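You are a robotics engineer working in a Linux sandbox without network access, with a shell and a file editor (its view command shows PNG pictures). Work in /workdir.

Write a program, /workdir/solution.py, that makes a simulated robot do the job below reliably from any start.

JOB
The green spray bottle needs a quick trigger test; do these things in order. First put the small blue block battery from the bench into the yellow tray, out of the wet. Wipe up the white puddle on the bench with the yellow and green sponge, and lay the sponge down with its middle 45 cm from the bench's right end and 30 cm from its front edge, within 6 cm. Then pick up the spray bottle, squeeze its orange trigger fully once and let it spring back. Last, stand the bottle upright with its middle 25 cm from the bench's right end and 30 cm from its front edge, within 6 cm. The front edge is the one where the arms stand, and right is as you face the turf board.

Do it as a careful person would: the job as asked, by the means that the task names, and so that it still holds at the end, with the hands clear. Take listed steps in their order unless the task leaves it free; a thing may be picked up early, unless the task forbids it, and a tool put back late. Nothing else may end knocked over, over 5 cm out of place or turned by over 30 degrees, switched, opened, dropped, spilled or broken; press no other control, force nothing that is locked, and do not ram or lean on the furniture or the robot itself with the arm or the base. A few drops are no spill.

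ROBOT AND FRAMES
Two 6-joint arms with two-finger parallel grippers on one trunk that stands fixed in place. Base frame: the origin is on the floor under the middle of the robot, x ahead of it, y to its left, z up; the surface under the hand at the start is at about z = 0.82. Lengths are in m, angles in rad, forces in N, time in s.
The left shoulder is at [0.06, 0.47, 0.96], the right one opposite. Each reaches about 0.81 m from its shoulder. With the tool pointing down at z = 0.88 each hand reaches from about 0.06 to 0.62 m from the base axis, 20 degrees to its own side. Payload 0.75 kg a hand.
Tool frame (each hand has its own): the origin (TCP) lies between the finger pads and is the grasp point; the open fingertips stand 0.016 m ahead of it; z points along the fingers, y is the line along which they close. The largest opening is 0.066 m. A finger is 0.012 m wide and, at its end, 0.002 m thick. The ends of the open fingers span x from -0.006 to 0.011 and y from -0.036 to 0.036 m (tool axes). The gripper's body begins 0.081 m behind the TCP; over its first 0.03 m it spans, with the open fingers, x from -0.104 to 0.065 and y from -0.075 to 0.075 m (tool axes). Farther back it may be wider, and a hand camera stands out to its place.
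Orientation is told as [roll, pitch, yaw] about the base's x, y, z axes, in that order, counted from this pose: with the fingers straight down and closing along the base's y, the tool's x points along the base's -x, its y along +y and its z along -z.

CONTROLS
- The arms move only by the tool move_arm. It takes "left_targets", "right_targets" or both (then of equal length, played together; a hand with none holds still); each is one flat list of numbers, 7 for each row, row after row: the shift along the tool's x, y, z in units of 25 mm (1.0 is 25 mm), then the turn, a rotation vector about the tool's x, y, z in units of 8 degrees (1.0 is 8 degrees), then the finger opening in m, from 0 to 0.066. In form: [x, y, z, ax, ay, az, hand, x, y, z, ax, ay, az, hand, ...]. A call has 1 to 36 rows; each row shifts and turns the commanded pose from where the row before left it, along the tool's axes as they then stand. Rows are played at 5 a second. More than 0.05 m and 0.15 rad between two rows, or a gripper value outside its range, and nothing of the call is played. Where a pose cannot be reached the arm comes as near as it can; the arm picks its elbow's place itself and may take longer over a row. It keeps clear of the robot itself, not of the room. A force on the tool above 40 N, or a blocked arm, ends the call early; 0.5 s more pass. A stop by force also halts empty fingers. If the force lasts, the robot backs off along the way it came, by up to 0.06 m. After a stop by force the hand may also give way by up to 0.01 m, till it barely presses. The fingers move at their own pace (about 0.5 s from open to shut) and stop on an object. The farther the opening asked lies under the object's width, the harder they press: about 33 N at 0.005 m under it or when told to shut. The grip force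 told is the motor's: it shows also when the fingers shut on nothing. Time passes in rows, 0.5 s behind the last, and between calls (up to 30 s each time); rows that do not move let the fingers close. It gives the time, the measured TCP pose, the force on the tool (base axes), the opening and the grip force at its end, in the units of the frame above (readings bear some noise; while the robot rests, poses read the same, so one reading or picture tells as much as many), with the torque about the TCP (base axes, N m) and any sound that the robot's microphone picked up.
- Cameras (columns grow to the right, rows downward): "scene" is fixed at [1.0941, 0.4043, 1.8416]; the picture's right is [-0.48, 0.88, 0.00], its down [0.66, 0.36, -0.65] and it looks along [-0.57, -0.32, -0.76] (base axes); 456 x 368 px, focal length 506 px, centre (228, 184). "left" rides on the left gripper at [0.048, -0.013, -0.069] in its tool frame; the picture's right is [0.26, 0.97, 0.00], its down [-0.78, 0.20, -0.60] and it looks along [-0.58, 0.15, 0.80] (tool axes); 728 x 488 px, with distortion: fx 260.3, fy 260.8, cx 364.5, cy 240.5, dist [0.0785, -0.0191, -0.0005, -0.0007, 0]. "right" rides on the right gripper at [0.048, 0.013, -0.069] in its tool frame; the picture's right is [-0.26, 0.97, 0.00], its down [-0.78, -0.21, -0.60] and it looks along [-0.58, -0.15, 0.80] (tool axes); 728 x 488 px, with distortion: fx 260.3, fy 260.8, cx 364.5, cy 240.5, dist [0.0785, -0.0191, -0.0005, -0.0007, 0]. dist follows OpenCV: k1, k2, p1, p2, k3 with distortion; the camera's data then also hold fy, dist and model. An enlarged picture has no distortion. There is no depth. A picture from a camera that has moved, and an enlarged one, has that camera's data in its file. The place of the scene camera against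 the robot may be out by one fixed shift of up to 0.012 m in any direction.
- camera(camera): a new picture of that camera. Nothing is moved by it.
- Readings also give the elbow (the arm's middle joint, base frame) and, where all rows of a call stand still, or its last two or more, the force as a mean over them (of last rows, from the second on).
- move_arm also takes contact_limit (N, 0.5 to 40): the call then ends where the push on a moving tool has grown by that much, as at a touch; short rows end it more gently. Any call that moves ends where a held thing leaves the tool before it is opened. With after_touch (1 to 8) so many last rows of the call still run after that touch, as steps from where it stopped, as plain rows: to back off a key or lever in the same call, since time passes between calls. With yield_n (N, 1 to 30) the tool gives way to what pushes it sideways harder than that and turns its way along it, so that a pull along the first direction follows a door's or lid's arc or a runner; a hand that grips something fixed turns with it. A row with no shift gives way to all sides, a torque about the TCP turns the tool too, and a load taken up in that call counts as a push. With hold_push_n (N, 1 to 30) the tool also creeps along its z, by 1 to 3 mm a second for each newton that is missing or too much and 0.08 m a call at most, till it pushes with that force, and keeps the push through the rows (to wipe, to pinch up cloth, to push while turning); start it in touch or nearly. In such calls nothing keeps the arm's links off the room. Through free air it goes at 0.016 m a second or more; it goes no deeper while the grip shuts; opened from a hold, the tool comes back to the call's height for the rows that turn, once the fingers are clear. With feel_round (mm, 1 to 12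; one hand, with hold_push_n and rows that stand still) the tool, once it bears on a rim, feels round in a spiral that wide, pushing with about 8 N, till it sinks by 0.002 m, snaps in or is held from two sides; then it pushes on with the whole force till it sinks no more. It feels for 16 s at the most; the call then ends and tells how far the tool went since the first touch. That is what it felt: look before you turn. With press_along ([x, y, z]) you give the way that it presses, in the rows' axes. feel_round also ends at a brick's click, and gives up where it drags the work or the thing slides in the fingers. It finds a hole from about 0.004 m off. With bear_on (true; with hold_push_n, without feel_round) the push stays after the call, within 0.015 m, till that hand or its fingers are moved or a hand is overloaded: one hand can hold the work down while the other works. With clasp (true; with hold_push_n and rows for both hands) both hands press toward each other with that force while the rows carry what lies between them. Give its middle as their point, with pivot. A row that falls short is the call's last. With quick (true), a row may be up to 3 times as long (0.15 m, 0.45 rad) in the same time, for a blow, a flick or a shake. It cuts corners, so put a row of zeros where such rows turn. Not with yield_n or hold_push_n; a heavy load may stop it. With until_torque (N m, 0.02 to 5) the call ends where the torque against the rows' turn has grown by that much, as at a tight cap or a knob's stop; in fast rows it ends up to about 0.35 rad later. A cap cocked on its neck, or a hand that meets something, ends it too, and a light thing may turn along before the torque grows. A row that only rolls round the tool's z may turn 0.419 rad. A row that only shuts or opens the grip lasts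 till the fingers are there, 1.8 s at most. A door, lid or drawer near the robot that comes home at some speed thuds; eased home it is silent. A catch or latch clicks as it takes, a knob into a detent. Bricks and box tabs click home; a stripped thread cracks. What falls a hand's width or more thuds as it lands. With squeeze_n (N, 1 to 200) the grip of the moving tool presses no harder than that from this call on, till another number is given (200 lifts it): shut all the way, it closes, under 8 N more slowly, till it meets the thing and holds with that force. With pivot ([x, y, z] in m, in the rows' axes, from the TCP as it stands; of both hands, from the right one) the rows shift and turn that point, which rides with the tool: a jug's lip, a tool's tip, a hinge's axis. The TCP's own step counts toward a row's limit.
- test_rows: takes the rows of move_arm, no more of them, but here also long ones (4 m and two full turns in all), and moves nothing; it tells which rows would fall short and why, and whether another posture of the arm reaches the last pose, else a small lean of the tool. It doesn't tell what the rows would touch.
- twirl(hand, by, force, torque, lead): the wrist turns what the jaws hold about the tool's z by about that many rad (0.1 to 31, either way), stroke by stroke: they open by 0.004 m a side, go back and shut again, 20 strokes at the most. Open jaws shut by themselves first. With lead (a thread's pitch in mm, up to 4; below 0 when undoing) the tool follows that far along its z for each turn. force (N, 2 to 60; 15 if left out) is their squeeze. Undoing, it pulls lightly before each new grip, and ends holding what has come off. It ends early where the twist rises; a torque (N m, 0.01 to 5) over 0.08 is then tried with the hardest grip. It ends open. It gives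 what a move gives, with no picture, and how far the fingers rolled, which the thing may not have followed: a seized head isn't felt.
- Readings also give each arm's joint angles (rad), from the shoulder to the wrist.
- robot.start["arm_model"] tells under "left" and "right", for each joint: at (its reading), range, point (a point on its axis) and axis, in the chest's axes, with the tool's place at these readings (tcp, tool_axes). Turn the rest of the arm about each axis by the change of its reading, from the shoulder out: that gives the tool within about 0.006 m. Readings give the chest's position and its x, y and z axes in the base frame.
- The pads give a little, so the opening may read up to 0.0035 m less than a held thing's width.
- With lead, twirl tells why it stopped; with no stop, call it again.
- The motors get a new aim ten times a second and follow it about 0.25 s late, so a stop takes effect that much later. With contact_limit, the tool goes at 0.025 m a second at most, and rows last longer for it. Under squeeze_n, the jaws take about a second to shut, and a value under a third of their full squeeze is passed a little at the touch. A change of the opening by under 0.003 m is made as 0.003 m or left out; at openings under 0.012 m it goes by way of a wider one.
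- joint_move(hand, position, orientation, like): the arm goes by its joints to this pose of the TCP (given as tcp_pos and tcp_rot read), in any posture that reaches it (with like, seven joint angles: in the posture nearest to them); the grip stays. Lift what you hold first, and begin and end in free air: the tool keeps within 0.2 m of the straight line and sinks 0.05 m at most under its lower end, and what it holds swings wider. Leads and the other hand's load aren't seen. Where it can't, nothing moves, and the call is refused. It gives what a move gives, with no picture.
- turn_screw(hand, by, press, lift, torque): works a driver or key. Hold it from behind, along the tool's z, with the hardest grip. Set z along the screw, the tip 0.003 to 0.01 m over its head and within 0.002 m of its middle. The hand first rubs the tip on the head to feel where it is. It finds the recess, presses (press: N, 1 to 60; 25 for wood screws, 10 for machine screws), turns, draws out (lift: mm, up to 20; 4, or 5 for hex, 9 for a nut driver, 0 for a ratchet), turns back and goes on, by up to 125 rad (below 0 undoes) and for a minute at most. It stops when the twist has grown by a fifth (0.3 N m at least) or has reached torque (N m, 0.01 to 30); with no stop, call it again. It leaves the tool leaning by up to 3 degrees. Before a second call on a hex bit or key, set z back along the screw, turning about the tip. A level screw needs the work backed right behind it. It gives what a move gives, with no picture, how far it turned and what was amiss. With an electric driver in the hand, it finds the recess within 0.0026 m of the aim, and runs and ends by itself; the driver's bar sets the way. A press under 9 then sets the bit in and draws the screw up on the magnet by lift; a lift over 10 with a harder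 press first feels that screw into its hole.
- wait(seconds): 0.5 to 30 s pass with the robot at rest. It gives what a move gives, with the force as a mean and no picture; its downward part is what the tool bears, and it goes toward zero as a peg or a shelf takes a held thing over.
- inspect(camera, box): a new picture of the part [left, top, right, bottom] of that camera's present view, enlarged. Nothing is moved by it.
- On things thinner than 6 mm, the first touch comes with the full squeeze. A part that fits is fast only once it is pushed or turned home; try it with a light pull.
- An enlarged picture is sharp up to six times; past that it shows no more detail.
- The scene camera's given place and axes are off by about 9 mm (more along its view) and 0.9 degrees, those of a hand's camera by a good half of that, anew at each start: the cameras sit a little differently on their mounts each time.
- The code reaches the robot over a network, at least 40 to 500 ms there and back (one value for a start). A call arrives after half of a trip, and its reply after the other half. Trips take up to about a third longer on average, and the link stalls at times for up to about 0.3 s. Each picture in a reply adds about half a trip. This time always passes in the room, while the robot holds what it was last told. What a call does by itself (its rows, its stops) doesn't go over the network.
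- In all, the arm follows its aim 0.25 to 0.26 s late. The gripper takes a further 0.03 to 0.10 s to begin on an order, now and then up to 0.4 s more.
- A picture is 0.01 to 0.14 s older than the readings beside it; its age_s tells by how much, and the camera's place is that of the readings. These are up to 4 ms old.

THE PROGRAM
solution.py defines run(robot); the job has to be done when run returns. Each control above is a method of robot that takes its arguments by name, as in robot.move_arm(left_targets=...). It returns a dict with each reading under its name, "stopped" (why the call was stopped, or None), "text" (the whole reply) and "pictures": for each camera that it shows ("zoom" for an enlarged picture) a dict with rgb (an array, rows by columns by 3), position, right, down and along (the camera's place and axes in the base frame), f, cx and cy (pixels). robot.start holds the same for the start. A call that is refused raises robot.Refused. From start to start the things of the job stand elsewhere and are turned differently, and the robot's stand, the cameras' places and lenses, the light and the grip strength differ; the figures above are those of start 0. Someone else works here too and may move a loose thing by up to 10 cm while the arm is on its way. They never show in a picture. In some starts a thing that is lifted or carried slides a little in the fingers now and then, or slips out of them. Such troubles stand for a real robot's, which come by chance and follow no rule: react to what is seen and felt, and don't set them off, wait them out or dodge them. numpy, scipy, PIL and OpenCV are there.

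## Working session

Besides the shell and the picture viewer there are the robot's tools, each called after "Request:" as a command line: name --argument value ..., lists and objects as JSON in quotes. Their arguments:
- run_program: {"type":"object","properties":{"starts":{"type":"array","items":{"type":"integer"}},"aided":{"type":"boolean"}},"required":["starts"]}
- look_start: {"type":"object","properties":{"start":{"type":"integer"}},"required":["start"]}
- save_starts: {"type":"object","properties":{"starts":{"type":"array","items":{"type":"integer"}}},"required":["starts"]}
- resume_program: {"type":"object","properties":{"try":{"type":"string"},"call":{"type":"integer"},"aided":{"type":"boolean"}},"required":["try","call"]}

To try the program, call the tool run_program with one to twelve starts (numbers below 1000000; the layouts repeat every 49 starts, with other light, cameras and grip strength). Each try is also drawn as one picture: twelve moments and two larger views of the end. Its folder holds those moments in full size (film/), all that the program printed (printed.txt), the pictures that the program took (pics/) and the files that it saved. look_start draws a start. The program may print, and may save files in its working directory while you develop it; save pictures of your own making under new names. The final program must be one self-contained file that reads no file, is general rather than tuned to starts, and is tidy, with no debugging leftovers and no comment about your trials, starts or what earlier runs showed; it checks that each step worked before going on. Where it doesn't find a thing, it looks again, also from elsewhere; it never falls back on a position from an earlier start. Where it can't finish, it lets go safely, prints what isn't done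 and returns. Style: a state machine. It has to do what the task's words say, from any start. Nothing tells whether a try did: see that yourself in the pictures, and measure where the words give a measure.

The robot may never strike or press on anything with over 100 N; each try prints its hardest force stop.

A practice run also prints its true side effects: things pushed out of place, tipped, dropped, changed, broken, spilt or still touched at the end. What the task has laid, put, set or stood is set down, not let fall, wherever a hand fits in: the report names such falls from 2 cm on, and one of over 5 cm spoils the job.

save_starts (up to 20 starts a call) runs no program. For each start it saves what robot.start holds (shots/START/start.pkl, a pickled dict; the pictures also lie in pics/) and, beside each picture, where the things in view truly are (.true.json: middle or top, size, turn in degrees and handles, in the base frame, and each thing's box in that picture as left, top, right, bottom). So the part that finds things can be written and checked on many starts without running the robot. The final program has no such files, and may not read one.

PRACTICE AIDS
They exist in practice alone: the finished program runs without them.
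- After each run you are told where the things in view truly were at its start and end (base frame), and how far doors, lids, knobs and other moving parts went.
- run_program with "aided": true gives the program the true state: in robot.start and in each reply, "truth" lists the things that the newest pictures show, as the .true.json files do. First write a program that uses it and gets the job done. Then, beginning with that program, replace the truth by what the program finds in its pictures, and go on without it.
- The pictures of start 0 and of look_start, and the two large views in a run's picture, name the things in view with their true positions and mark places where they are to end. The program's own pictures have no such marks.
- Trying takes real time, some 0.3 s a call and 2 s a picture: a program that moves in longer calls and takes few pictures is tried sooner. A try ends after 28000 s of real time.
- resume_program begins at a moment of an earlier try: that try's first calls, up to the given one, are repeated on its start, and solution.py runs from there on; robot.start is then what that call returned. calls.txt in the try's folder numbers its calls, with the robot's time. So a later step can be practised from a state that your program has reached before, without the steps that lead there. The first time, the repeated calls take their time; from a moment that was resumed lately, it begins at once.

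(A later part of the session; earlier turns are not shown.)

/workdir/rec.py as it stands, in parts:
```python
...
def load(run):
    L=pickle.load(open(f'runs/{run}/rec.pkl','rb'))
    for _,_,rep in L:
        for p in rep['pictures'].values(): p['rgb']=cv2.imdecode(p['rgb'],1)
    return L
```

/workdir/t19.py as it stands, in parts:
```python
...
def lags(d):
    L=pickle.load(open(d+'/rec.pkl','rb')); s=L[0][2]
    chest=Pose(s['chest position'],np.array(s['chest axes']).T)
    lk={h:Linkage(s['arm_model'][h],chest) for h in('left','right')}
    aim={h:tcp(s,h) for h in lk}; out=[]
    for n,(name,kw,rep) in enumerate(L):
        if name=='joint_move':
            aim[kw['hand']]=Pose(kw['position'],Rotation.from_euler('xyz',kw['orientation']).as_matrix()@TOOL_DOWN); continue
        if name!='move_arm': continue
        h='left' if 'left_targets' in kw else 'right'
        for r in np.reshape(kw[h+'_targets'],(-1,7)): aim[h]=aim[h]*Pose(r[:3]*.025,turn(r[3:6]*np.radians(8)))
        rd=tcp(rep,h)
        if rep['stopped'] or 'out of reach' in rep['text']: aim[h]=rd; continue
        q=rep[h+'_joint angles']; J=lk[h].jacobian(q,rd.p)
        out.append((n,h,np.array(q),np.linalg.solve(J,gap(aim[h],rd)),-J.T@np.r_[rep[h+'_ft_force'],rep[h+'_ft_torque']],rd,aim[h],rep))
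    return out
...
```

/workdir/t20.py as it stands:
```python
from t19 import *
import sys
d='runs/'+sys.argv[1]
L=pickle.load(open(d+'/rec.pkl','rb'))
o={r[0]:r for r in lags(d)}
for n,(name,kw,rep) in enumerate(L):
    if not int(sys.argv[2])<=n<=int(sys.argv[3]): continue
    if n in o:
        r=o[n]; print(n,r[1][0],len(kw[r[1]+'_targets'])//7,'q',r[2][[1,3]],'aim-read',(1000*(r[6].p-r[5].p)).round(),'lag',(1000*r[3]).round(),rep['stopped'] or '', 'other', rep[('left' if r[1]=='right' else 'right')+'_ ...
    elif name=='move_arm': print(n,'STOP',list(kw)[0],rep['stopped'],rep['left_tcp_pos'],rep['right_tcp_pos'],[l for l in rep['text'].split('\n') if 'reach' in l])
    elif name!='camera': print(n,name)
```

Request:
run_program --starts '[1,5,6,7,10,13,34,14]'

```text
start 1: the program ran to its end; ended at 263 s after 173 calls; force stops 0; side effects: none; picture: runs/019_start1/film.png
truly, at the start (base frame, m): block battery middle [0.57, 0.2, 0.828], turned 7.0 degrees; samples tray middle [0.521, 0.311, 0.84], turned 174.0 degrees; sponge middle [0.284, 0.145, 0.836]; bench top top [0.615, 0.37, 0.82], turned -90.0 degrees; small spray bottle trigger middle [0.432, -0.28, 1.0], turned to -0.0 degrees (shut 0.0, open 20.0); small spray bottle middle [0.455, -0.259, 0.932], turned 43.0 degrees; measuring jug middle [0.36, 0.685, 0.892], turned -90.0 degrees; insulating tape middle [0.545, 0.685, 0.829], turned -90.0 degrees; cross screwdriver middle [0.545, 0.87, 0.835], turned -86.0 degrees; pipe offcut middle [0.38, 0.45, 0.828], turned -90.0 degrees; filter head middle [0.7, -0.13, 0.917], turned -90.0 degrees; station module middle [0.656, 0.73, 0.837], turned -93.0 degrees; sprinkler cap with the brown nozzle middle [0.705, -0.035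, 0.946], turned -90.0 degrees; station module middle [0.668, 0.794, 0.837], turned -76.0 degrees; station module middle [0.653, 0.86, 0.837], turned -96.0 degrees; filter bowl middle [0.7, -0.13, 0.861], turned -90.0 degrees
truly, at the end (base frame, m): block battery middle [0.528, 0.33, 0.831], turned -108.0 degrees; samples tray middle [0.522, 0.327, 0.84], turned -179.0 degrees; sponge middle [0.541, 0.049, 0.836]; bench top top [0.615, 0.37, 0.82], turned -90.0 degrees; small spray bottle trigger middle [0.461, -0.179, 1.0], turned to -0.0 degrees (shut 0.0, open 20.0); small spray bottle middle [0.488, -0.164, 0.932], turned 30.0 degrees; pipe offcut middle [0.38, 0.45, 0.828], turned -90.0 degrees; barbed tee middle [0.494, 0.349, 0.831], turned -179.0 degrees; barbed end stop middle [0.484, 0.296, 0.831], turned 171.0 degrees; barbed elbow middle [0.56, 0.349, 0.831], turned -180.0 degrees; barbed joiner middle [0.553, 0.294, 0.831], turned -171.0 degrees
truly, parts that move: small spray bottle trigger turns from 0 (shut) to 20 (open) degrees: -0 at the start, -0 to 20 on the way, -0 at the end; sprinkler riser with the brown nozzle slides from 0 (shut) to 80 (open) mm: -0 at the start, -0 to -0 on the way, -0 at the end; sprinkler riser with the green nozzle slides from 0 (shut) to 45 (open) mm: -0 at the start, -0 to -0 on the way, -0 at the end

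start 5: the program ran to its end; ended at 526 s after 303 calls; force stops 0; side effects: none; picture: runs/019_start5/film.png
truly, at the start (base frame, m): block battery middle [0.56, -0.015, 0.828], turned -95.0 degrees; samples tray middle [0.515, 0.26, 0.84], turned 57.0 degrees; sponge middle [0.321, 0.198, 0.836]; bench top top [0.565, 0.37, 0.82], turned -90.0 degrees; small spray bottle trigger middle [0.317, -0.141, 1.0], turned to -0.0 degrees (shut 0.0, open 20.0); small spray bottle middle [0.347, -0.149, 0.932], turned -15.0 degrees; barbed joiner middle [0.472, 0.252, 0.831], turned 65.0 degrees; barbed elbow middle [0.514, 0.216, 0.831], turned 57.0 degrees; filter head middle [0.669, -0.13, 0.917], turned -90.0 degrees; sprinkler cap with the brown nozzle middle [0.674, -0.035, 0.946], turned -90.0 degrees; sprinkler riser with the brown nozzle middle [0.674, -0.035, 0.9], slid to -0.0 (shut 0.0, open 0.08); filter bowl middle [0.669, -0.13, 0.861], turned -90.0 degrees; tall pop-up sprinkler middle [0.674, -0.035, 0.88], turned -90.0 degrees; barbed end stop middle [0.512, 0.309, 0.831], turned 47.0 degrees; barbed tee middle [0.55, 0.271, 0.831], turned 57.0 degrees; sprinkler cap with the green nozzle middle [0.679, 0.035, 0.911], turned -90.0 degrees
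truly, at the end (base frame, m): block battery middle [0.509, 0.243, 0.831], turned -130.0 degrees; samples tray middle [0.517, 0.259, 0.84], turned 57.0 degrees; sponge middle [0.491, 0.052, 0.836]; bench top top [0.565, 0.37, 0.82], turned -90.0 degrees; small spray bottle trigger middle [0.317, -0.141, 1.0], turned to -0.0 degrees (shut 0.0, open 20.0); small spray bottle middle [0.347, -0.149, 0.932], turned -15.0 degrees; pipe offcut middle [0.349, 0.45, 0.828], turned -90.0 degrees; barbed joiner middle [0.474, 0.251, 0.831], turned 65.0 degrees; barbed end stop middle [0.513, 0.308, 0.831], turned 47.0 degrees; barbed elbow middle [0.516, 0.215, 0.831], turned 56.0 degrees; barbed tee middle [0.551, 0.27, 0.831], turned 57.0 degrees
truly, parts that move: small spray bottle trigger turns from 0 (shut) to 20 (open) degrees: -0 at the start, -0 to -0 on the way, -0 at the end; sprinkler riser with the brown nozzle slides from 0 (shut) to 80 (open) mm: -0 at the start, -0 to -0 on the way, -0 at the end; sprinkler riser with the green nozzle slides from 0 (shut) to 45 (open) mm: -0 at the start, -0 to -0 on the way, -0 at the end
pick_sponge: the left arm stopped in row 2 (left hand): the held thing left the tool; the commanded pose is now the measured one
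not done: wipe up the puddle
not done: lay the sponge in its place
not done: squeeze the trigger
not done: stand the bottle in its place

start 6: the program ran to its end; ended at 301 s after 162 calls; force stops 0; side effects: none; picture: runs/019_start6/film.png
truly, at the start (base frame, m): block battery middle [0.585, -0.003, 0.828], turned -122.0 degrees; samples tray middle [0.579, 0.31, 0.84], turned -151.0 degrees; sponge middle [0.364, 0.223, 0.836]; bench top top [0.615, 0.37, 0.82], turned -90.0 degrees; small spray bottle trigger middle [0.342, -0.124, 1.0], turned to -0.0 degrees (shut 0.0, open 20.0); small spray bottle middle [0.373, -0.123, 0.932], turned 2.0 degrees; barbed end stop middle [0.559, 0.265, 0.831], turned -161.0 degrees; barbed tee middle [0.543, 0.316, 0.831], turned -151.0 degrees; pipe offcut middle [0.405, 0.45, 0.828], turned -90.0 degrees; barbed joiner middle [0.621, 0.297, 0.831], turned -143.0 degrees; filter head middle [0.725, -0.13, 0.917], turned -90.0 degrees; barbed elbow middle [0.601, 0.348, 0.831], turned -151.0 degrees; sprinkler cap with the brown nozzle middle [0.73, -0.035, 0.946], turned -90.0 degrees; sprinkler riser with the brown nozzle middle [0.73, -0.035, 0.9], slid to -0.0 (shut 0.0, open 0.08); catch cup middle [0.72, 0.14, 0.868], turned -90.0 degrees; filter bowl middle [0.725, -0.13, 0.861], turned -90.0 degrees
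truly, at the end (base frame, m): block battery middle [0.595, 0.313, 0.831], turned -60.0 degrees; samples tray middle [0.579, 0.31, 0.84], turned -151.0 degrees; sponge middle [0.541, 0.051, 0.836]; bench top top [0.615, 0.37, 0.82], turned -90.0 degrees; small spray bottle trigger middle [0.483, -0.188, 1.0], turned to -0.0 degrees (shut 0.0, open 20.0); small spray bottle middle [0.509, -0.173, 0.932], turned 30.0 degrees; pipe offcut middle [0.405, 0.45, 0.828], turned -90.0 degrees; barbed tee middle [0.544, 0.317, 0.831], turned -151.0 degrees; barbed end stop middle [0.56, 0.265, 0.831], turned -161.0 degrees; barbed elbow middle [0.602, 0.349, 0.831], turned -151.0 degrees
truly, parts that move: small spray bottle trigger turns from 0 (shut) to 20 (open) degrees: -0 at the start, -0 to 20 on the way, -0 at the end; sprinkler riser with the brown nozzle slides from 0 (shut) to 80 (open) mm: -0 at the start, -0 to -0 on the way, -0 at the end; sprinkler riser with the green nozzle slides from 0 (shut) to 45 (open) mm: -0 at the start, -0 to -0 on the way, -0 at the end; drip line bleed lever turns from 0 (shut) to 90 (open) degrees: 0 at the start, 0 to 0 on the way, 0 at the end; blue tap lever turns from 0 (shut) to 90 (open) degrees: 0 at the start, 0 to 0 on the way, 0 at the end
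pick_battery: the battery is not in sight

start 7: the program ran to its end; ended at 262 s after 177 calls; force stops 0; side effects: sponge was laid on the spill, not wiped over it; picture: runs/019_start7/film.png
truly, at the start (base frame, m): block battery middle [0.602, -0.022, 0.828], turned 36.0 degrees; samples tray middle [0.589, 0.371, 0.84], turned 49.0 degrees; sponge middle [0.371, 0.198, 0.836]; bench top top [0.665, 0.37, 0.82], turned -90.0 degrees; small spray bottle trigger middle [0.37, -0.22, 1.0], turned to -0.0 degrees (shut 0.0, open 20.0); small spray bottle middle [0.382, -0.192, 0.932], turned 67.0 degrees; barbed elbow middle [0.581, 0.327, 0.831], turned 48.0 degrees; barbed joiner middle [0.545, 0.37, 0.831], turned 57.0 degrees; pipe offcut middle [0.43, 0.45, 0.828], turned -90.0 degrees; barbed tee middle [0.625, 0.377, 0.831], turned 49.0 degrees; barbed end stop middle [0.593, 0.42, 0.831], turned 39.0 degrees
truly, at the end (base frame, m): block battery middle [0.585, 0.362, 0.831], turned 79.0 degrees; samples tray middle [0.59, 0.371, 0.84], turned 48.0 degrees; sponge middle [0.371, 0.198, 0.836]; bench top top [0.665, 0.37, 0.82], turned -90.0 degrees; small spray bottle trigger middle [0.37, -0.22, 1.0], turned to -0.0 degrees (shut 0.0, open 20.0); small spray bottle middle [0.382, -0.192, 0.932], turned 67.0 degrees; pipe offcut middle [0.43, 0.45, 0.828], turned -90.0 degrees; barbed joiner middle [0.546, 0.37, 0.831], turned 56.0 degrees; measuring jug middle [0.41, 0.685, 0.892], turned -90.0 degrees; barbed end stop middle [0.594, 0.42, 0.831], turned 38.0 degrees
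truly, parts that move: small spray bottle trigger turns from 0 (shut) to 20 (open) degrees: -0 at the start, -0 to -0 on the way, -0 at the end; sprinkler riser with the brown nozzle slides from 0 (shut) to 80 (open) mm: -0 at the start, -0 to -0 on the way, -0 at the end; sprinkler riser with the green nozzle slides from 0 (shut) to 45 (open) mm: -0 at the start, -0 to -0 on the way, -0 at the end
pick_sponge: the sponge is not in sight
pick_sponge: the sponge is not in sight
pick_sponge: the sponge is not in sight
pick_sponge: the sponge is not in sight
pick_sponge: the sponge is not in sight
pick_sponge: the sponge is not in sight
pick_sponge: the sponge is not in sight
pick_sponge: the sponge is not in sight
pick_sponge: the sponge is not in sight
pick_sponge: the sponge is not in sight
not done: wipe up the puddle
not done: lay the sponge in its place
not done: squeeze the trigger
not done: stand the bottle in its place

start 10: the program ran to its end; ended at 570 s after 313 calls; force stops 0; side effects: none; picture: runs/019_start10/film.png
truly, at the start (base frame, m): block battery middle [0.577, -0.03, 0.828], turned 111.0 degrees; samples tray middle [0.59, 0.343, 0.84], turned 81.0 degrees; sponge middle [0.438, 0.277, 0.836]; bench top top [0.615, 0.37, 0.82], turned -90.0 degrees; small spray bottle trigger middle [0.386, -0.262, 1.0], turned to -0.0 degrees (shut 0.0, open 20.0); small spray bottle middle [0.417, -0.262, 0.932], turned 0.0 degrees; barbed joiner middle [0.554, 0.319, 0.831], turned 89.0 degrees; pipe offcut middle [0.418, 0.45, 0.828], turned -90.0 degrees; barbed elbow middle [0.606, 0.302, 0.831], turned 81.0 degrees; barbed end stop middle [0.567, 0.386, 0.831], turned 71.0 degrees; barbed tee middle [0.617, 0.367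, 0.831], turned 81.0 degrees; filter head middle [0.738, -0.13, 0.917], turned -90.0 degrees
truly, at the end (base frame, m): block battery middle [0.595, 0.335, 0.831], turned -83.0 degrees; samples tray middle [0.593, 0.342, 0.84], turned 81.0 degrees; sponge middle [0.549, 0.054, 0.836]; bench top top [0.615, 0.37, 0.82], turned -90.0 degrees; small spray bottle trigger middle [0.386, -0.262, 1.0], turned to -0.0 degrees (shut 0.0, open 20.0); small spray bottle middle [0.417, -0.262, 0.932], turned 0.0 degrees; pipe offcut middle [0.418, 0.45, 0.828], turned -90.0 degrees; measuring jug middle [0.36, 0.685, 0.892], turned -90.0 degrees; barbed joiner middle [0.557, 0.318, 0.831], turned 89.0 degrees; barbed end stop middle [0.57, 0.385, 0.831], turned 71.0 degrees
truly, parts that move: small spray bottle trigger turns from 0 (shut) to 20 (open) degrees: -0 at the start, -0 to -0 on the way, -0 at the end; sprinkler riser with the brown nozzle slides from 0 (shut) to 80 (open) mm: -0 at the start, -0 to -0 on the way, -0 at the end; sprinkler riser with the green nozzle slides from 0 (shut) to 45 (open) mm: -0 at the start, -0 to -0 on the way, -0 at the end; station one bleed lever turns from 0 (shut) to 90 (open) degrees: 0 at the start, 0 to 0 on the way, 0 at the end
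pick_battery: the left arm stopped in row 6 (left hand): the held thing left the tool; the commanded pose is now the measured one
not done: wipe up the puddle
not done: lay the sponge in its place
not done: squeeze the trigger
not done: stand the bottle in its place

start 13: the program ran to its end; ended at 380 s after 218 calls; force stops 0; side effects: sponge was laid on the spill, not wiped over it; picture: runs/019_start13/film.png
truly, at the start (base frame, m): block battery middle [0.597, -0.063, 0.828], turned 52.0 degrees; samples tray middle [0.507, 0.232, 0.84], turned 178.0 degrees; sponge middle [0.293, 0.121, 0.836]; bench top top [0.615, 0.27, 0.82], turned -90.0 degrees; small spray bottle trigger middle [0.35, -0.194, 1.0], turned to -0.0 degrees (shut 0.0, open 20.0); small spray bottle middle [0.37, -0.217, 0.932], turned -48.0 degrees; barbed end stop middle [0.467, 0.204, 0.831], turned 168.0 degrees; barbed tee middle [0.48, 0.256, 0.831], turned 178.0 degrees; barbed joiner middle [0.536, 0.199, 0.831], turned -174.0 degrees; pipe offcut middle [0.38, 0.35, 0.828], turned -90.0 degrees; barbed elbow middle [0.546, 0.254, 0.831], turned 178.0 degrees; sprinkler cap with the brown nozzle middle [0.705, -0.135, 0.946], turned -90.0 degrees; filter head middle [0.7, -0.23, 0.917], turned -90.0 degrees; sprinkler riser with the brown nozzle middle [0.705, -0.135, 0.9], slid to -0.0 (shut 0.0, open 0.08); tall pop-up sprinkler middle [0.705, -0.135, 0.88], turned -90.0 degrees; filter bowl middle [0.7, -0.23, 0.861], turned -90.0 degrees
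truly, at the end (base frame, m): block battery middle [0.515, 0.235, 0.831], turned 13.0 degrees; samples tray middle [0.507, 0.232, 0.84], turned 178.0 degrees; sponge middle [0.293, 0.121, 0.836]; bench top top [0.615, 0.27, 0.82], turned -90.0 degrees; small spray bottle trigger middle [0.443, -0.378, 1.0], turned to -0.0 degrees (shut 0.0, open 20.0); small spray bottle middle [0.414, -0.386, 0.932], turned -164.0 degrees; pipe offcut middle [0.38, 0.35, 0.828], turned -90.0 degrees; measuring jug middle [0.36, 0.585, 0.892], turned -90.0 degrees; barbed tee middle [0.48, 0.256, 0.831], turned 178.0 degrees; barbed end stop middle [0.468, 0.203, 0.831], turned 168.0 degrees; barbed elbow middle [0.546, 0.254, 0.831], turned 178.0 degrees; barbed joiner middle [0.536, 0.199, 0.831], turned -174.0 degrees
truly, parts that move: small spray bottle trigger turns from 0 (shut) to 20 (open) degrees: -0 at the start, -0 to -0 on the way, -0 at the end; sprinkler riser with the brown nozzle slides from 0 (shut) to 80 (open) mm: -0 at the start, -0 to -0 on the way, -0 at the end; sprinkler riser with the green nozzle slides from 0 (shut) to 45 (open) mm: -0 at the start, -0 to -0 on the way, -0 at the end
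pick_sponge: the sponge is not in sight
pick_sponge: the sponge is not in sight
pick_sponge: the sponge is not in sight
pick_sponge: the sponge is not in sight
pick_sponge: the sponge is not in sight
pick_sponge: the sponge is not in sight
pick_sponge: the sponge is not in sight
pick_sponge: the sponge is not in sight
pick_sponge: the sponge is not in sight
pick_sponge: the sponge is not in sight
not done: wipe up the puddle
not done: lay the sponge in its place
not done: squeeze the trigger
not done: stand the bottle in its place

start 34: the program ran to its end; ended at 468 s after 302 calls; force stops 0; side effects: sponge on the floor; sponge was dropped, not set down; sponge was laid on the spill, not wiped over it; sponge was let fall 104 cm into its place; picture: runs/019_start34/film.png
truly, at the start (base frame, m): block battery middle [0.635, 0.108, 0.828], turned -161.0 degrees; samples tray middle [0.571, 0.339, 0.84], turned 35.0 degrees; sponge middle [0.411, 0.307, 0.836]; bench top top [0.665, 0.42, 0.82], turned -90.0 degrees; small spray bottle trigger middle [0.509, -0.106, 1.0], turned to -0.0 degrees (shut 0.0, open 20.0); small spray bottle middle [0.497, -0.078, 0.932], turned 113.0 degrees; barbed elbow middle [0.553, 0.298, 0.831], turned 35.0 degrees; barbed joiner middle [0.528, 0.348, 0.831], turned 43.0 degrees; barbed tee middle [0.607, 0.336, 0.831], turned 35.0 degrees; barbed end stop middle [0.586, 0.385, 0.831], turned 25.0 degrees; pipe offcut middle [0.468, 0.5, 0.828], turned -90.0 degrees
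truly, at the end (base frame, m): block battery middle [0.576, 0.333, 0.831], turned -140.0 degrees; samples tray middle [0.573, 0.338, 0.84], turned 35.0 degrees; sponge middle [0.167, 0.26, 0.016]; bench top top [0.665, 0.42, 0.82], turned -90.0 degrees; small spray bottle trigger middle [0.509, -0.106, 1.0], turned to -0.0 degrees (shut 0.0, open 20.0); small spray bottle middle [0.497, -0.078, 0.932], turned 113.0 degrees; pipe offcut middle [0.468, 0.5, 0.828], turned -90.0 degrees; barbed joiner middle [0.53, 0.346, 0.831], turned 43.0 degrees; barbed elbow middle [0.555, 0.297, 0.831], turned 35.0 degrees; barbed end stop middle [0.588, 0.384, 0.831], turned 25.0 degrees; measuring jug middle [0.41, 0.735, 0.892], turned -90.0 degrees
truly, parts that move: small spray bottle trigger turns from 0 (shut) to 20 (open) degrees: -0 at the start, -0 to -0 on the way, -0 at the end; sprinkler riser with the green nozzle slides from 0 (shut) to 45 (open) mm: -0 at the start, -0 to -0 on the way, -0 at the end; sprinkler riser with the brown nozzle slides from 0 (shut) to 80 (open) mm: -0 at the start, -0 to -0 on the way, -0 at the end
pick_sponge: the left arm stopped in row 2 (left hand): the held thing left the tool; the commanded pose is now the measured one
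survey: not everything has been found
survey: not everything has been found
survey: not everything has been found
survey: not everything has been found
survey: not everything has been found
survey: not everything has been found
survey: not everything has been found
survey: not everything has been found
survey: not everything has been found
not done: wipe up the puddle
not done: lay the sponge in its place
not done: squeeze the trigger
not done: stand the bottle in its place

start 14: the program ran to its end; ended at 330 s after 199 calls; force stops 0; side effects: sponge was laid on the spill, not wiped over it; picture: runs/019_start14/film.png
truly, at the start (base frame, m): block battery middle [0.657, -0.1, 0.828], turned -92.0 degrees; samples tray middle [0.535, 0.265, 0.84], turned 38.0 degrees; sponge middle [0.315, 0.126, 0.836]; bench top top [0.615, 0.27, 0.82], turned -90.0 degrees; small spray bottle trigger middle [0.26, -0.244, 1.0], turned to -0.0 degrees (shut 0.0, open 20.0); small spray bottle middle [0.291, -0.246, 0.932], turned -3.0 degrees; barbed elbow middle [0.519, 0.224, 0.831], turned 38.0 degrees; barbed joiner middle [0.492, 0.272, 0.831], turned 46.0 degrees; pipe offcut middle [0.412, 0.35, 0.828], turned -90.0 degrees; barbed tee middle [0.571, 0.264, 0.831], turned 38.0 degrees; barbed end stop middle [0.548, 0.312, 0.831], turned 28.0 degrees; filter head middle [0.732, -0.23, 0.917], turned -90.0 degrees; sprinkler cap with the brown nozzle middle [0.737, -0.135, 0.946], turned -90.0 degrees; catch cup middle [0.727, 0.04, 0.868], turned -90.0 degrees; sprinkler riser with the brown nozzle middle [0.737, -0.135, 0.9], slid to -0.0 (shut 0.0, open 0.08); filter bowl middle [0.732, -0.23, 0.861], turned -90.0 degrees
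truly, at the end (base frame, m): block battery middle [0.537, 0.257, 0.831], turned -127.0 degrees; samples tray middle [0.536, 0.265, 0.84], turned 38.0 degrees; sponge middle [0.315, 0.126, 0.836]; bench top top [0.615, 0.27, 0.82], turned -90.0 degrees; small spray bottle trigger middle [0.26, -0.244, 1.0], turned to -0.0 degrees (shut 0.0, open 20.0); small spray bottle middle [0.291, -0.246, 0.932], turned -3.0 degrees; measuring jug middle [0.36, 0.585, 0.892], turned -90.0 degrees; pipe offcut middle [0.412, 0.35, 0.828], turned -90.0 degrees; barbed joiner middle [0.492, 0.272, 0.831], turned 46.0 degrees; barbed end stop middle [0.549, 0.312, 0.831], turned 28.0 degrees; barbed elbow middle [0.52, 0.223, 0.831], turned 38.0 degrees; barbed tee middle [0.573, 0.263, 0.831], turned 44.0 degrees
truly, parts that move: small spray bottle trigger turns from 0 (shut) to 20 (open) degrees: -0 at the start, -0 to -0 on the way, -0 at the end; sprinkler riser with the brown nozzle slides from 0 (shut) to 80 (open) mm: -0 at the start, -0 to -0 on the way, -0 at the end; sprinkler riser with the green nozzle slides from 0 (shut) to 45 (open) mm: -0 at the start, -0 to -0 on the way, -0 at the end
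pick_sponge: the sponge is not in sight
pick_sponge: the sponge is not in sight
pick_sponge: the sponge is not in sight
pick_sponge: the sponge is not in sight
pick_sponge: the sponge is not in sight
pick_sponge: the sponge is not in sight
pick_sponge: the sponge is not in sight
pick_sponge: the sponge is not in sight
pick_sponge: the sponge is not in sight
pick_sponge: the sponge is not in sight
not done: wipe up the puddle
not done: lay the sponge in its place
not done: squeeze the trigger
not done: stand the bottle in its place
```

```bash
cd /workdir; for s in 5 10; do echo == $s; grep -E "^(survey|still|wipe plan|sponge|SETB|pressed|leave)" runs/019_start$s/log.txt | cut -c1-230 | head -12; done; echo == 34; grep -B12 -A6 -m1 "^SETB" runs/019_start34/log.txt | cut -c1-200; echo == 5;  grep -B3 -A4 -m1 "^SETB" runs/019_start5/log.txt | cut -c1-200; for s in 7 13 14; do grep -B3 -m1 "^SETB" runs/019_start$s/log.txt | cut -c1-150; done
```

```text
== 5
survey {'battery': [0.561, -0.017, 174.99], 'tray': [0.518, 0.259, 56.409], 'sponge': [0.324, 0.199, 57.165], 'bottle': [0.355, -0.151, 164.065]} [4, 3, 2, 4] 0.19 -0.402 (407, [0.33, 0.001]) [[0.0014, -3.2, -2.3, 1.2, True], [0.0
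sponge plan 9.3 az180 ln30
sponge entry 0.927 [ 0.5  1.7 -0.1] [-0.283  0.204 -0.5  ]
SETBACK pick_sponge the left arm stopped in row 2 (left hand): the held thing left the tool; the commanded pose is now the measured one
survey {'tray': [0.516, 0.259, 57.136], 'sponge': [0.298, 0.281, 101.705], 'bottle': [0.356, -0.15, 164.956]} [2, 2, 3] 0.19 -0.402 (407, [0.33, 0.001]) [[0.0003, -2.8, -2.5, 1.9, True], [0.0037, -1.3, 1.1, -0.1, True]]
sponge plan 4.0 az180 ln30
sponge entry 0.89 [2.  4.4 1. ] [0.7 1.1 0.2]
wipe plan 0.0 120.0 [[0.259, -0.04], [0.359, 0.018], [0.335, 0.021], [0.317, 0.023], [0.303, 0.008], [0.306, -0.012], [0.323, -0.026], [0.344, -0.023], [0.351, -0.004], [0.359, 0.018], [0.306, -0.012]]
pressed -0.003
still wet 33 0.99
wipe plan 0.021 120.0 [[0.309, -0.007], [0.363, 0.024], [0.361, 0.026], [0.358, 0.026], [0.356, 0.023], [0.356, 0.02], [0.359, 0.018], [0.362, 0.019], [0.364, 0.021], [0.363, 0.024], [0.356, 0.02]]
pressed 0.011
== 10
survey {'battery': [0.583, -0.032, 20.604], 'tray': [0.594, 0.341, 80.84], 'sponge': [0.441, 0.275, 149.339], 'bottle': [0.427, -0.264, 179.19]} [3, 4, 4, 3] 0.242 -0.402 (408, [0.383, -0.002]) [[0.0014, -1.3, -3.0, -0.1, True], [
SETBACK pick_battery the left arm stopped in row 6 (left hand): the held thing left the tool; the commanded pose is now the measured one
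survey {'battery': [0.349, 0.092, 118.3], 'tray': [0.595, 0.339, 80.518], 'sponge': [0.442, 0.273, 149.036], 'bottle': [0.426, -0.265, 178.982]} [1, 4, 3, 4] 0.242 -0.402 (408, [0.383, -0.002]) [[0.0018, -1.3, -3.1, 0.0, True], [0
sponge plan 8.0 az180 ln30
sponge entry 0.9 [-0.6  2.8 -0.4] [-0.7  0.5  1.1]
wipe plan 0.024 120.0 [[0.311, -0.043], [0.412, 0.015], [0.388, 0.019], [0.37, 0.02], [0.355, 0.006], [0.358, -0.016], [0.375, -0.03], [0.395, -0.023], [0.405, -0.008], [0.412, 0.015], [0.358, -0.016]]
pressed 0.012
still wet 736 1.0
wipe plan 0.021 120.0 [[0.308, -0.048], [0.413, 0.012], [0.387, 0.016], [0.368, 0.017], [0.354, 0.002], [0.356, -0.021], [0.374, -0.036], [0.394, -0.028], [0.403, -0.012], [0.413, 0.012], [0.356, -0.021]]
pressed 0.01
still wet 358 1.0
wipe plan 0.028 130.0 [[0.311, -0.043], [0.397, 0.029], [0.381, 0.019], [0.374, 0.023], [0.355, 0.018], [0.353, -0.008], [0.38, 0.006], [0.392, 0.002], [0.404, 0.013], [0.397, 0.029], [0.353, -0.008]]
== 34
  #45 camera {'camera': 'left'}
locate sponge [0.406 0.308] moved [-0.341  0.556] -0.23 score 11.2 err [-0.6  0.9  2.2] [-3.3  3.5  2.5]
  #46 78.9 l 5  [0.3989, 0.3058, 0.8682] F [0.7, 0.0, 6.9] w 0.066 0.0 
  #47 80.2 l 3  [0.3986, 0.3071, 0.8671] F [-2.8, -0.5, 4.9] w 0.066 0.0 
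  #48 81.7 l 4  [0.4014, 0.3123, 0.8646] F [-11.5, 2.3, 0.7] w 0.066 0.2 
  #49 83.3 l 4  [0.4033, 0.3096, 0.8661] F [-12.4, 3.8, 1.1] w 0.066 0.0 
  #50 84.6 l 3  [0.4055, 0.3085, 0.8706] F [-0.8, -1.3, -7.9] w 0.066 0.0 
  #51 86.6 l 6  [0.409, 0.31, 0.8564] F [-11.9, 2.6, 5.1] w 0.066 0.0 
  #52 camera {'camera': 'left'}
sponge entry 0.848 [-0.2  3.1 -0.7] [ 0.2 -0.4  1.2]
  #53 88.9 l 6  [0.4091, 0.3117, 0.8458] F [-11.3, 1.6, 2.9] w 0.066 0.1 
  #54 90.8 l 3  [0.411, 0.3118, 0.847] F [0.8, -0.1, 3.2] w 0.043 5.9 ['stopped in row 2 (left hand): the held thing left the tool; the commanded pose is now the measured one']
SETBACK pick_sponge the left arm stopped in row 2 (left hand): the held thing left the tool; the commanded pose is now the measured one
  #55 92.4 l 3  [0.4109, 0.3117, 0.847] F [2.7, -1.0, 2.2] w 0.066 0.2 
  #56 94.5 l 7  [0.41, 0.3228, 0.8954] F [0.6, -2.5, -10.5] w 0.066 0.1 
  #57 97.3 l 10  [0.2693, 0.3975, 1.1111] F [2.1, -1.7, -9.2] w 0.066 0.1 
  #58 98.3 l 0 {'hand': 'left', 'position': [0.2705751196233058, 0.39846286751773, 1.117844045680558], 'like': [0.408, -0.588, 0.0, 1.948, 0.07923521997460635, 1.5669915116816318, -0.00895207465464655
  #59 99.4 r 0 {'hand': 'right', 'position': [0.2692066391508406, -0.39844703338305854, 1.1208605750676213], 'like': [0.29, -0.572, 0.0, 1.909, 0.0864638731996413, 1.639435203473379, -0.05164063433593
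  #60 101.1 r 5  [0.2499, -0.3323, 1.0936] F [-7.2, -4.8, -7.8] w 0.066 0.0 
== 5
sponge entry 0.927 [ 0.5  1.7 -0.1] [-0.283  0.204 -0.5  ]
  #51 87.3 l 6  [0.3226, 0.1978, 0.8442] F [-12.0, 8.2, 1.0] w 0.066 0.0 
  #52 89.1 l 3  [0.3229, 0.1974, 0.8451] F [0.3, 0.1, -0.5] w 0.037 8.6 ['stopped in row 2 (left hand): the held thing left the tool; the commanded pose is now the measured one']
SETBACK pick_sponge the left arm stopped in row 2 (left hand): the held thing left the tool; the commanded pose is now the measured one
  #53 90.7 l 3  [0.3229, 0.1974, 0.8451] F [0.7, -0.8, 0.1] w 0.066 0.1 
  #54 92.9 l 7  [0.3325, 0.207, 0.8933] F [-1.9, -0.2, -9.8] w 0.066 0.1 
  #55 97.1 l 17  [0.2706, 0.3982, 1.111] F [0.5, -1.7, -9.7] w 0.066 0.0 ['heard: thud']
  #56 98.1 l 0 {'hand': 'left', 'position': [0.2704309670753262, 0.39974389292415713, 1.116479299666457], 'like': [0.363, -0.557, 0.0, 1.922, 0.042281268272305515, 1.6016473645978637, -0.0336890982801
sponge plan 13.9 az-0 ln40
  #39 60.2 l 10  [0.3668, 0.1928, 0.9448] F [10.2, -10.1, -3.3] w 0.066 0.1 
  #40 camera {'camera': 'left'}
SETBACK pick_sponge the sponge is not in sight
sponge plan 45.4 az180 ln40
  #80 139.1 l 14  [0.2894, 0.1292, 0.9426] F [11.2, -9.4, -1.4] w 0.066 0.1 
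  #81 camera {'camera': 'left'}
SETBACK pick_sponge the sponge is not in sight
sponge plan 42.3 az180 ln40
  #61 100.8 l 15  [0.314, 0.1382, 0.9455] F [11.0, -9.0, 0.8] w 0.066 0.1 
  #62 camera {'camera': 'left'}
SETBACK pick_sponge the sponge is not in sight
```

```bash
cd /workdir; for s in 5 10; do grep -E "^(still|pressed)" runs/019_start$s/log.txt | tr '\n' ';'; echo; done; grep -A28 -m2 "^wipe plan" runs/019_start5/log.txt | tail -29 | cut -c1-110; grep -B1 "^still" runs/019_start5/log.txt | head -3;  grep -n "camera': 'right'" runs/019_start5/log.txt | tail -10 | cut -c1-14 | tr '\n' ' '; grep -n "camera': 'right'" runs/019_start10/log.txt | tail -10 | cut -c1-14 | tr '\n' ' '; grep -B14 -A3 -m1 "^SETB" runs/019_start10/log.txt | cut -c1-170
```

```text
pressed -0.003;still wet 33 0.99;pressed 0.011;still wet 29 1.0;pressed 0.012;still wet 28 1.0;pressed 0.012;still wet 28 1.0;pressed 0.013;still wet 29 1.0;pressed 0.011;still wet 28 1.0;pressed 0.013;still wet 32 1.0;pressed 0.011;still wet 28 1.0;pressed 0.014;still wet 33 1.0;pressed 0.012;still wet 33 1.0;
pressed 0.012;still wet 736 1.0;pressed 0.01;still wet 358 1.0;pressed 0.01;still wet 345 1.0;pressed 0.012;still wet 344 1.0;pressed 0.012;still wet 346 1.0;pressed 0.012;still wet 343 1.0;pressed 0.013;still wet 346 1.0;pressed 0.012;still wet 340 1.0;pressed 0.012;still wet 345 1.0;pressed 0.012;still wet 346 1.0;
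wipe plan 0.021 120.0 [[0.309, -0.007], [0.363, 0.024], [0.361, 0.026], [0.358, 0.026], [0.356, 0.023], [0.356
  #110 193.4 l 11  [0.3122, 0.0003, 0.8586] F [9.1, -15.2, -5.1] w 0.045 5.5 
  #111 camera {'camera': 'left'}
in hand sponge 0.564 [2.7 1.4 0.2] [-0.8  3.4 -0.3]
  #112 195.3 l 3  [0.3131, -0.0047, 0.8686] F [8.6, -16.2, -4.6] w 0.045 5.9 
  #113 196.9 l 4  [0.3108, -0.0034, 0.8653] F [-2.9, 7.6, 2.3] w 0.045 5.0 
  #114 198.3 l 3  [0.3105, -0.0033, 0.8648] F [-1.7, 2.9, 1.8] w 0.045 5.3 
  #115 200.3 l 6  [0.3119, -0.0036, 0.8572] F [-1.0, 4.3, 4.0] w 0.045 5.0 
pressed 0.011
  #116 203.1 l 10  [0.3647, 0.0293, 0.8661] F [-2.0, 1.1, -7.8] w 0.045 5.7 
stroke [-0.5  1.3 19.9]
  #117 204.7 l 4  [0.3655, 0.0285, 0.8657] F [-2.7, 4.3, 4.5] w 0.045 5.4 
stroke [ 2.8 -1.4 19.5]
  #118 206.4 l 4  [0.3603, 0.0304, 0.8608] F [4.7, -5.7, 3.2] w 0.045 5.5 
stroke [ 0.6  0.9 14.6]
  #119 207.8 l 3  [0.3577, 0.0293, 0.8601] F [-5.0, 9.0, 2.6] w 0.045 5.7 
stroke [-0.1  2.3 13.9]
  #120 209.2 l 3  [0.3581, 0.0259, 0.8625] F [-8.2, 14.8, 2.8] w 0.045 5.2 
stroke [-0.1  1.9 16.3]
  #121 210.5 l 3  [0.3579, 0.022, 0.863] F [-10.9, 14.0, 0.1] w 0.045 5.0 
stroke [-2.8 -0.1 16.8]
  #122 212.1 l 4  [0.3637, 0.0238, 0.8624] F [-10.3, 14.5, 1.0] w 0.045 5.5 
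stroke [-0.   1.3 16.2]
  #123 213.5 l 3  [0.3666, 0.0253, 0.8625] F [-7.2, 9.9, 1.4] w 0.045 5.6 
stroke [ 1.   0.3 16.3]
  #124 214.9 l 3  [0.3656, 0.0288, 0.8578] F [5.3, -7.9, 3.8] w 0.045 5.4 
stroke [ 0.4  0.8 11.6]
  #125 216.5 l 4  [0.3576, 0.0252, 0.8568] F [-4.3, 7.9, -1.6] w 0.045 5.7 
stroke [-0.6  1.2 10.6]
  #109 190.2 r 0 {'hand': 'right', 'position': [0.268067115169603, -0.400192214037618, 1.1196897112230402], 'like': [0.272, -0.536, 0.0, 1.876, 0.06348608662414627, 1.6326028407943431, -0.015058065033857527], 'orientation': [0.060065084839827865, -0.17298730991617628, 0.28522157393496034]} [0.2705, -0.3999, 1.1168] F [8.1, 1.1, 7.6] w 0.066 0.0 
still wet 33 0.99
--
145:  #107 cam 183:  #130 cam 219:  #151 cam 254:  #171 cam 290:  #192 cam 325:  #212 cam 360:  #232 cam 396:  #253 cam 432:  #274 cam 467:  #294 cam 165:  #120 cam 202:  #142 cam 239:  #164 cam 274:  #184 cam 309:  #204 cam 344:  #224 cam 379:  #244 cam 414:  #264 cam 449:  #284 cam 484:  #304 cam   #36 58.7 r 8  [0.3453, 0.0919, 0.9106] F [-0.5, -1.0, -7.8] w 0.066 0.0 
  #37 camera {'camera': 'right'}
locate battery [0.343 0.091] moved [1.4 1.3] -6.8 score 7.2 err [ 1.   0.2 -3.1] [-1.  -1.4 -0.1]
battery plan left 19.4 az180 ln30
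  #38 73.0 r 18  [0.2668, -0.3998, 1.1171] F [0.4, 1.2, -8.8] w 0.066 0.0 
  #39 76.1 l 12  [0.3312, 0.1228, 0.9319] F [-8.7, 9.7, -0.6] w 0.05 0.1 
  #40 camera {'camera': 'left'}
locate battery [0.339 0.084] moved [-4.3 -7.7] 0.069 score 8.8 err [-0.851 -0.2    0.624] [-1.2  0.8 -1.2]
  #41 78.7 l 9  [0.3324, 0.0983, 0.8661] F [-8.7, 9.5, 2.5] w 0.05 0.0 
  #42 camera {'camera': 'left'}
locate battery [0.337 0.084] moved [-1.9  0.5] -0.293 score 8.3 err [-0.9 -0.2  1.6] [-0.6  2.  -1.2]
  #43 81.3 l 8  [0.3369, 0.0869, 0.8416] F [-2.0, 3.3, 5.1] w 0.05 0.1 
  #44 82.7 l 3  [0.3378, 0.0865, 0.8421] F [-1.8, 4.0, 5.4] w 0.025 32.5 
  #45 84.9 l 6  [0.3382, 0.0866, 0.8663] F [-3.7, 4.8, -1.6] w 0.0 19.2 ['stopped in row 6 (left hand): the held thing left the tool; the commanded pose is now the measur
SETBACK pick_battery the left arm stopped in row 6 (left hand): the held thing left the tool; the commanded pose is now the measured one
  #46 86.5 l 3  [0.3387, 0.0866, 0.8664] F [-1.7, 2.8, -0.6] w 0.066 0.0 
  #47 88.7 l 8  [0.3329, 0.1, 0.9112] F [0.6, -1.3, -8.6] w 0.066 0.0 
  #48 92.0 l 13  [0.271, 0.4, 1.1111] F [0.6, -1.2, -10.0] w 0.066 0.1 
```

```bash
cd /workdir; sed -i "s/ q',r\[2\]/ q',r[2]/; s/, 'other', rep\[('left' if r\[1\]=='right' else 'right')+'_tcp_pos'\]/, 'z',r[5].p[2], 'Fz',r[7][r[1]+'_ft_force'][2]/" t20.py; sed -i "s/if name=='joint_move':/if name=='move_arm' and rep['stopped']: aim={h:tcp(rep,h) for h in lk}; continue\n        if name=='joint_move':/" t19.py; python3 t20.py 019_start10 86 140 | cut -c1-130; grep -h "reach" runs/019_start10/log.txt | head -3 | cut -c1-330
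```

```text
87 l 6 q [0.079 2.135] aim-read [-0. -2.  2.] lag [  2.  -3.  -1.   9.  -4. -11.]  z 0.9058 Fz 7.4
89 l 5 q [0.115 2.183] aim-read [ 1. -1.  1.] lag [-0. -2. -0.  6. -8. -7.]  z 0.8843 Fz 6.9
91 l 5 q [0.147 2.19 ] aim-read [1. 0. 2.] lag [ -3.  -3.  -2.  15.   1. -17.]  z 0.8724 Fz 6.6
92 l 4 q [0.145 2.192] aim-read [ 4. -1. 16.] lag [ -3. -36.  -3.   2.  -1.  -5.]  z 0.8722 Fz -5.2
93 l 5 q [0.173 2.199] aim-read [1. 2. 0.] lag [-10.  -1.   0.  36.  -4. -41.]  z 0.8618 Fz 7.2
95 l 6 q [0.201 2.203] aim-read [1. 1. 2.] lag [-3. -4.  1.  4.  1. -2.]  z 0.8506 Fz 7.2
96 STOP left_targets stopped in row 2 (left hand): the held thing left the tool; the commanded pose is now the measured one [0.437
97 l 2 q [0.201 2.203] aim-read [1. 0. 2.] lag [ -4.  -6.   1.  30.   1. -32.]  z 0.8499 Fz -3.7
98 l 6 q [0.126 2.175] aim-read [ 5. -2. 12.] lag [ -1. -19. -12.  -1.   4.   2.]  z 0.8824 Fz -10.1
100 l 19 q [0.517 1.559] aim-read [-1. -5. -1.] lag [  0.  11. -16.  27.  -0. -20.]  z 0.8756 Fz 0.5
102 l 4 q [0.536 1.552] aim-read [-1. -5.  1.] lag [ -0.   5. -10.  25.  -8. -15.]  z 0.8682 Fz 2.8
103 l 3 q [0.538 1.552] aim-read [-1. -3.  0.] lag [ -1.   4.  -7.  31.  -4. -18.]  z 0.8692 Fz 3.2
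104 l 3 q [0.538 1.552] aim-read [-2. -0. -3.] lag [ -2.   4.   2.  28.  -3. -17.]  z 0.8689 Fz 3.7
105 l 6 q [0.55  1.557] aim-read [-3.  1. -5.] lag [ -2.   6.   4.  30.  -4. -15.]  z 0.862 Fz 5.7
106 l 17 q [0.529 1.548] aim-read [ 4. -3. 12.] lag [ -7. -11. -17.  23.  12. -23.]  z 0.8757 Fz -6.3
107 l 6 q [0.49  1.623] aim-read [-1. -2. 15.] lag [ -1. -29.   3.  27.   1. -23.]  z 0.8727 Fz -6.7
108 l 5 q [0.463 1.677] aim-read [-1. -2. 15.] lag [ -0. -29.   3.  24.  -0. -15.]  z 0.8714 Fz -4.0
109 l 5 q [0.475 1.669] aim-read [-0. -4.  0.] lag [  0.   8. -15.  25.   7. -18.]  z 0.8671 Fz 1.4
110 l 5 q [0.532 1.567] aim-read [-1. -4. -0.] lag [ -1.   8. -14.  32.   6. -24.]  z 0.8673 Fz -0.3
111 l 5 q [0.593 1.457] aim-read [ 2. -1.  0.] lag [ -8.   8. -17.  38.  13. -34.]  z 0.8671 Fz 1.0
112 l 5 q [0.609 1.428] aim-read [ 2. -1. -1.] lag [ -6.   8. -16.  27.  12. -18.]  z 0.8681 Fz -0.2
113 l 5 q [0.586 1.454] aim-read [ 2. -1. 19.] lag [ -4. -34.   4.  17.   2. -12.]  z 0.8718 Fz -5.6
114 l 6 q [0.539 1.534] aim-read [ 3. -1. 17.] lag [ -6. -29.   0.  26.  -0. -20.]  z 0.8731 Fz -4.2
115 l 11 q [0.525 1.562] aim-read [-1. -2. 15.] lag [ -1. -27.   0.  22.   3. -17.]  z 0.8734 Fz -3.3
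116 l 6 q [0.48  1.529] aim-read [ 2. -4. 23.] lag [ -4. -34. -12.  22.   4. -20.]  z 0.9041 Fz -9.6
118 l 12 q [0.74  1.152] aim-read [ 4.  1. -2.] lag [ -8.  12. -16.  19.   4. -15.]  z 0.877 Fz -0.4
119 r 11 q [0.281 1.152] aim-read [-0.  3.  3.] lag [  0.   7. -19.   9.   5.  -7.]  z 1.0774 Fz -10.8
121 r 11 q [-0.517  1.869] aim-read [-4. -4.  0.] lag [-13. -21.  14.   3.  -0.  -8.]  z 1.1179 Fz 8.0
122 joint_move
123 l 15 q [0.572 1.517] aim-read [-2. -3. 18.] lag [  2. -37.  10.  17.  -5. -10.]  z 0.8572 Fz -5.3
125 l 3 q [0.552 1.525] aim-read [-1. -3. 19.] lag [ -0. -37.   5.  21.  -3. -14.]  z 0.8681 Fz -5.0
126 l 3 q [0.552 1.532] aim-read [-0.  1. -1.] lag [ -4.   0.   1.  22.   3. -12.]  z 0.8667 Fz 3.8
127 l 5 q [0.562 1.539] aim-read [-2. -0. -4.] lag [ -2.   5.   2.  34.  -4. -22.]  z 0.8603 Fz 5.4
128 l 18 q [0.543 1.527] aim-read [ 4. -2. 10.] lag [ -8. -11. -11.  29.   3. -24.]  z 0.8736 Fz -3.9
129 l 6 q [0.504 1.613] aim-read [-0. -3. 16.] lag [  2. -31.   4.   9.  -6.   0.]  z 0.8677 Fz -4.2
130 l 5 q [0.475 1.67 ] aim-read [-0. -2. 16.] lag [ -2. -32.   7.  29.  -5. -20.]  z 0.8668 Fz -3.8
131 l 5 q [0.483 1.662] aim-read [-1. -4. -0.] lag [  1.   9. -16.  29.   7. -19.]  z 0.8647 Fz 0.8
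132 l 6 q [0.541 1.562] aim-read [-1. -4. -0.] lag [  2.  10. -19.  19.  14.  -8.]  z 0.8649 Fz 1.0
133 l 5 q [0.607 1.44 ] aim-read [ 1. -2. -1.] lag [ -1.   9. -15.  14.   8.  -4.]  z 0.8651 Fz 0.6
134 l 5 q [0.627 1.407] aim-read [ 2. -1.  0.] lag [ -6.   6. -14.  27.   9. -24.]  z 0.8642 Fz 0.6
135 l 5 q [0.6   1.438] aim-read [ 1. -1. 17.] lag [ -5. -34.  10.  26.  -7. -16.]  z 0.8692 Fz -4.2
136 l 6 q [0.56  1.513] aim-read [ 1. -2. 18.] lag [ -3. -34.   7.  19.  -7. -12.]  z 0.8681 Fz -4.3
137 l 11 q [0.545 1.541] aim-read [-1. -2. 16.] lag [  1. -31.   7.  18.  -4.  -5.]  z 0.8688 Fz -2.4
138 l 6 q [0.503 1.511] aim-read [ 1. -4. 23.] lag [ -1. -35.  -8.  17.  -0.  -8.]  z 0.8967 Fz -10.0
140 l 12 q [0.747 1.145] aim-read [ 3. -0.  0.] lag [ -4.   6. -11.   6.   2.  -2.]  z 0.8747 Fz 0.5
```

```bash
cd /workdir; cat > t26.py <<'E'
from t19 import *
rows=[]
for d in sorted(glob.glob('runs/01[569]*')):
    if d.endswith('016_start6') or d.endswith('016_start5'): continue
    L=pickle.load(open(d+'/rec.pkl','rb')); o=lags(d); last={}
    for n,h,q,lag,tau,rd,aim,rep in o:
        kw=L[n][1]; R=np.reshape(kw[h+'_targets'],(-1,7))
        if h in last and len(R)<=11 and np.linalg.norm(R[-1,:3])*25<4 and rd.p[2]>.858:
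            dq=np.delete(q-last[h],2); sh=np.array([.06,.47 if h=='left' else -.47])
            rows.append((int(d.split('start')[1]),h=='left',np.linalg.norm(rd.p[:2]-sh),*dq,*lag,q[1],q[3],q[5],rep[h+'_gripper_force']>10 and abs(rep[h+'_grip_width']-.0237)<.001))
        last[h]=q
A=np.array(rows); print(len(A)); np.save('lagdata.npy',A)
for j in (0,1,2):
  for sg in (-1,1):
    m=(A[:,3+j]*sg>.008); s=f'j{j} {sg:+d}:'
    for lo,hi in((.2,.4),(.4,.5),(.5,.57),(.57,.63),(.63,.8)):
        k=m&(A[:,2]>=lo)&(A[:,2]<hi)
        s+=f' [{lo}] n{k.sum()} {1000*np.median(A[k,9+j]):.0f}±{1000*np.std(A[k,9+j]):.0f}' if k.any() else ' -'
    print(s)
for st in sorted(set(A[:,0])):
  for lf in (1,0):
    s=f'{st:.0f} {"RL"[lf]}'
    for sg in(-1,1):
        m=(A[:,0]==st)&(A[:,1]==lf)&(A[:,4]*sg>.008)
        for lo,hi in((.2,.45),(.45,.6),(.6,.8)):
            k=m&(A[:,2]>=lo)&(A[:,2]<hi); s+=f' {1000*np.median(A[k,10]):4.0f}({k.sum():2d})' if k.any() else '     -   '
        s+=' |'
    print(s)
E
python3 t26.py
```

```text
647
j0 -1: [0.2] n22 -4±4 [0.4] n21 -2±3 [0.5] n63 -2±2 [0.57] n20 -4±3 [0.63] n5 -2±1
j0 +1: [0.2] n16 2±3 [0.4] n25 3±3 [0.5] n73 2±3 [0.57] n11 2±2 [0.63] n20 3±2
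j1 -1: [0.2] n33 -17±7 [0.4] n28 -19±12 [0.5] n99 -29±9 [0.57] n29 -40±9 [0.63] n26 -48±7
j1 +1: [0.2] n34 14±8 [0.4] n40 9±7 [0.5] n62 9±12 [0.57] n27 0±7 [0.63] n31 -4±6
j2 -1: [0.2] n37 -10±3 [0.4] n36 -11±4 [0.5] n112 -13±6 [0.57] n28 -13±7 [0.63] n52 -8±11
j2 +1: [0.2] n32 5±4 [0.4] n34 8±6 [0.5] n103 1±6 [0.57] n26 6±9 [0.63] n8 4±4
0 L  -22( 4)  -35( 3)  -49( 4) |   12( 9)   -6( 3)   -7( 5) |
0 R     -     -50( 6)     -    |     -      -1( 3)     -    |
1 L  -34( 3)  -46(11)  -50( 3) |   -3( 6)    3(11)   -7( 5) |
1 R     -     -37( 3)     -    |    3( 2)    7( 1)     -    |
2 L  -20( 1)  -33( 2)  -42( 3) |   14( 3)   -4( 2)   -4( 4) |
2 R  -21( 2)  -51( 3)     -    |     -       1( 2)     -    |
3 L  -10( 2)  -31( 3)  -45( 1) |   16( 4)   11( 6)   -5( 4) |
3 R     -     -33( 1)  -60( 1) |   15( 2)    8( 1)   -1( 1) |
4 L  -23( 1)  -32( 3)  -41( 3) |   13( 5)  -18( 2)   -2( 5) |
4 R     -     -38( 2)     -    |   15( 2)   -2( 2)     -    |
5 L  -25( 2)  -23(26)  -50( 1) |    9( 8)   12( 5)    6( 1) |
5 R     -        -        -    |     -        -        -    |
6 L  -17( 1)  -33( 2)  -43( 7) |   16( 5)   10( 3)   -3( 6) |
6 R     -     -39( 4)     -    |    1( 1)   12( 2)     -    |
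7 L  -17(10)  -32( 1)  -54( 1) |     -       5( 3)    2( 1) |
7 R     -        -        -    |     -        -        -    |
10 L  -19( 1)  -29(54)  -40( 1) |   -3( 4)    9(44)    6( 2) |
10 R     -        -     -40( 1) |     -        -       9( 1) |
13 L  -16(10)  -37( 2)     -    |     -       9( 4)     -    |
13 R  -27( 5)     -     -45( 4) |    4( 1)     -       7( 1) |
14 L  -14(10)  -33( 1)  -40( 1) |     -       9( 3)     -    |
14 R     -     -38( 2)  -56( 1) |     -        -      -0( 1) |
34 L  -24( 1)  -34( 1)     -    |   19( 4)   11( 3)    5( 1) |
34 R     -        -        -    |     -        -        -    |
```

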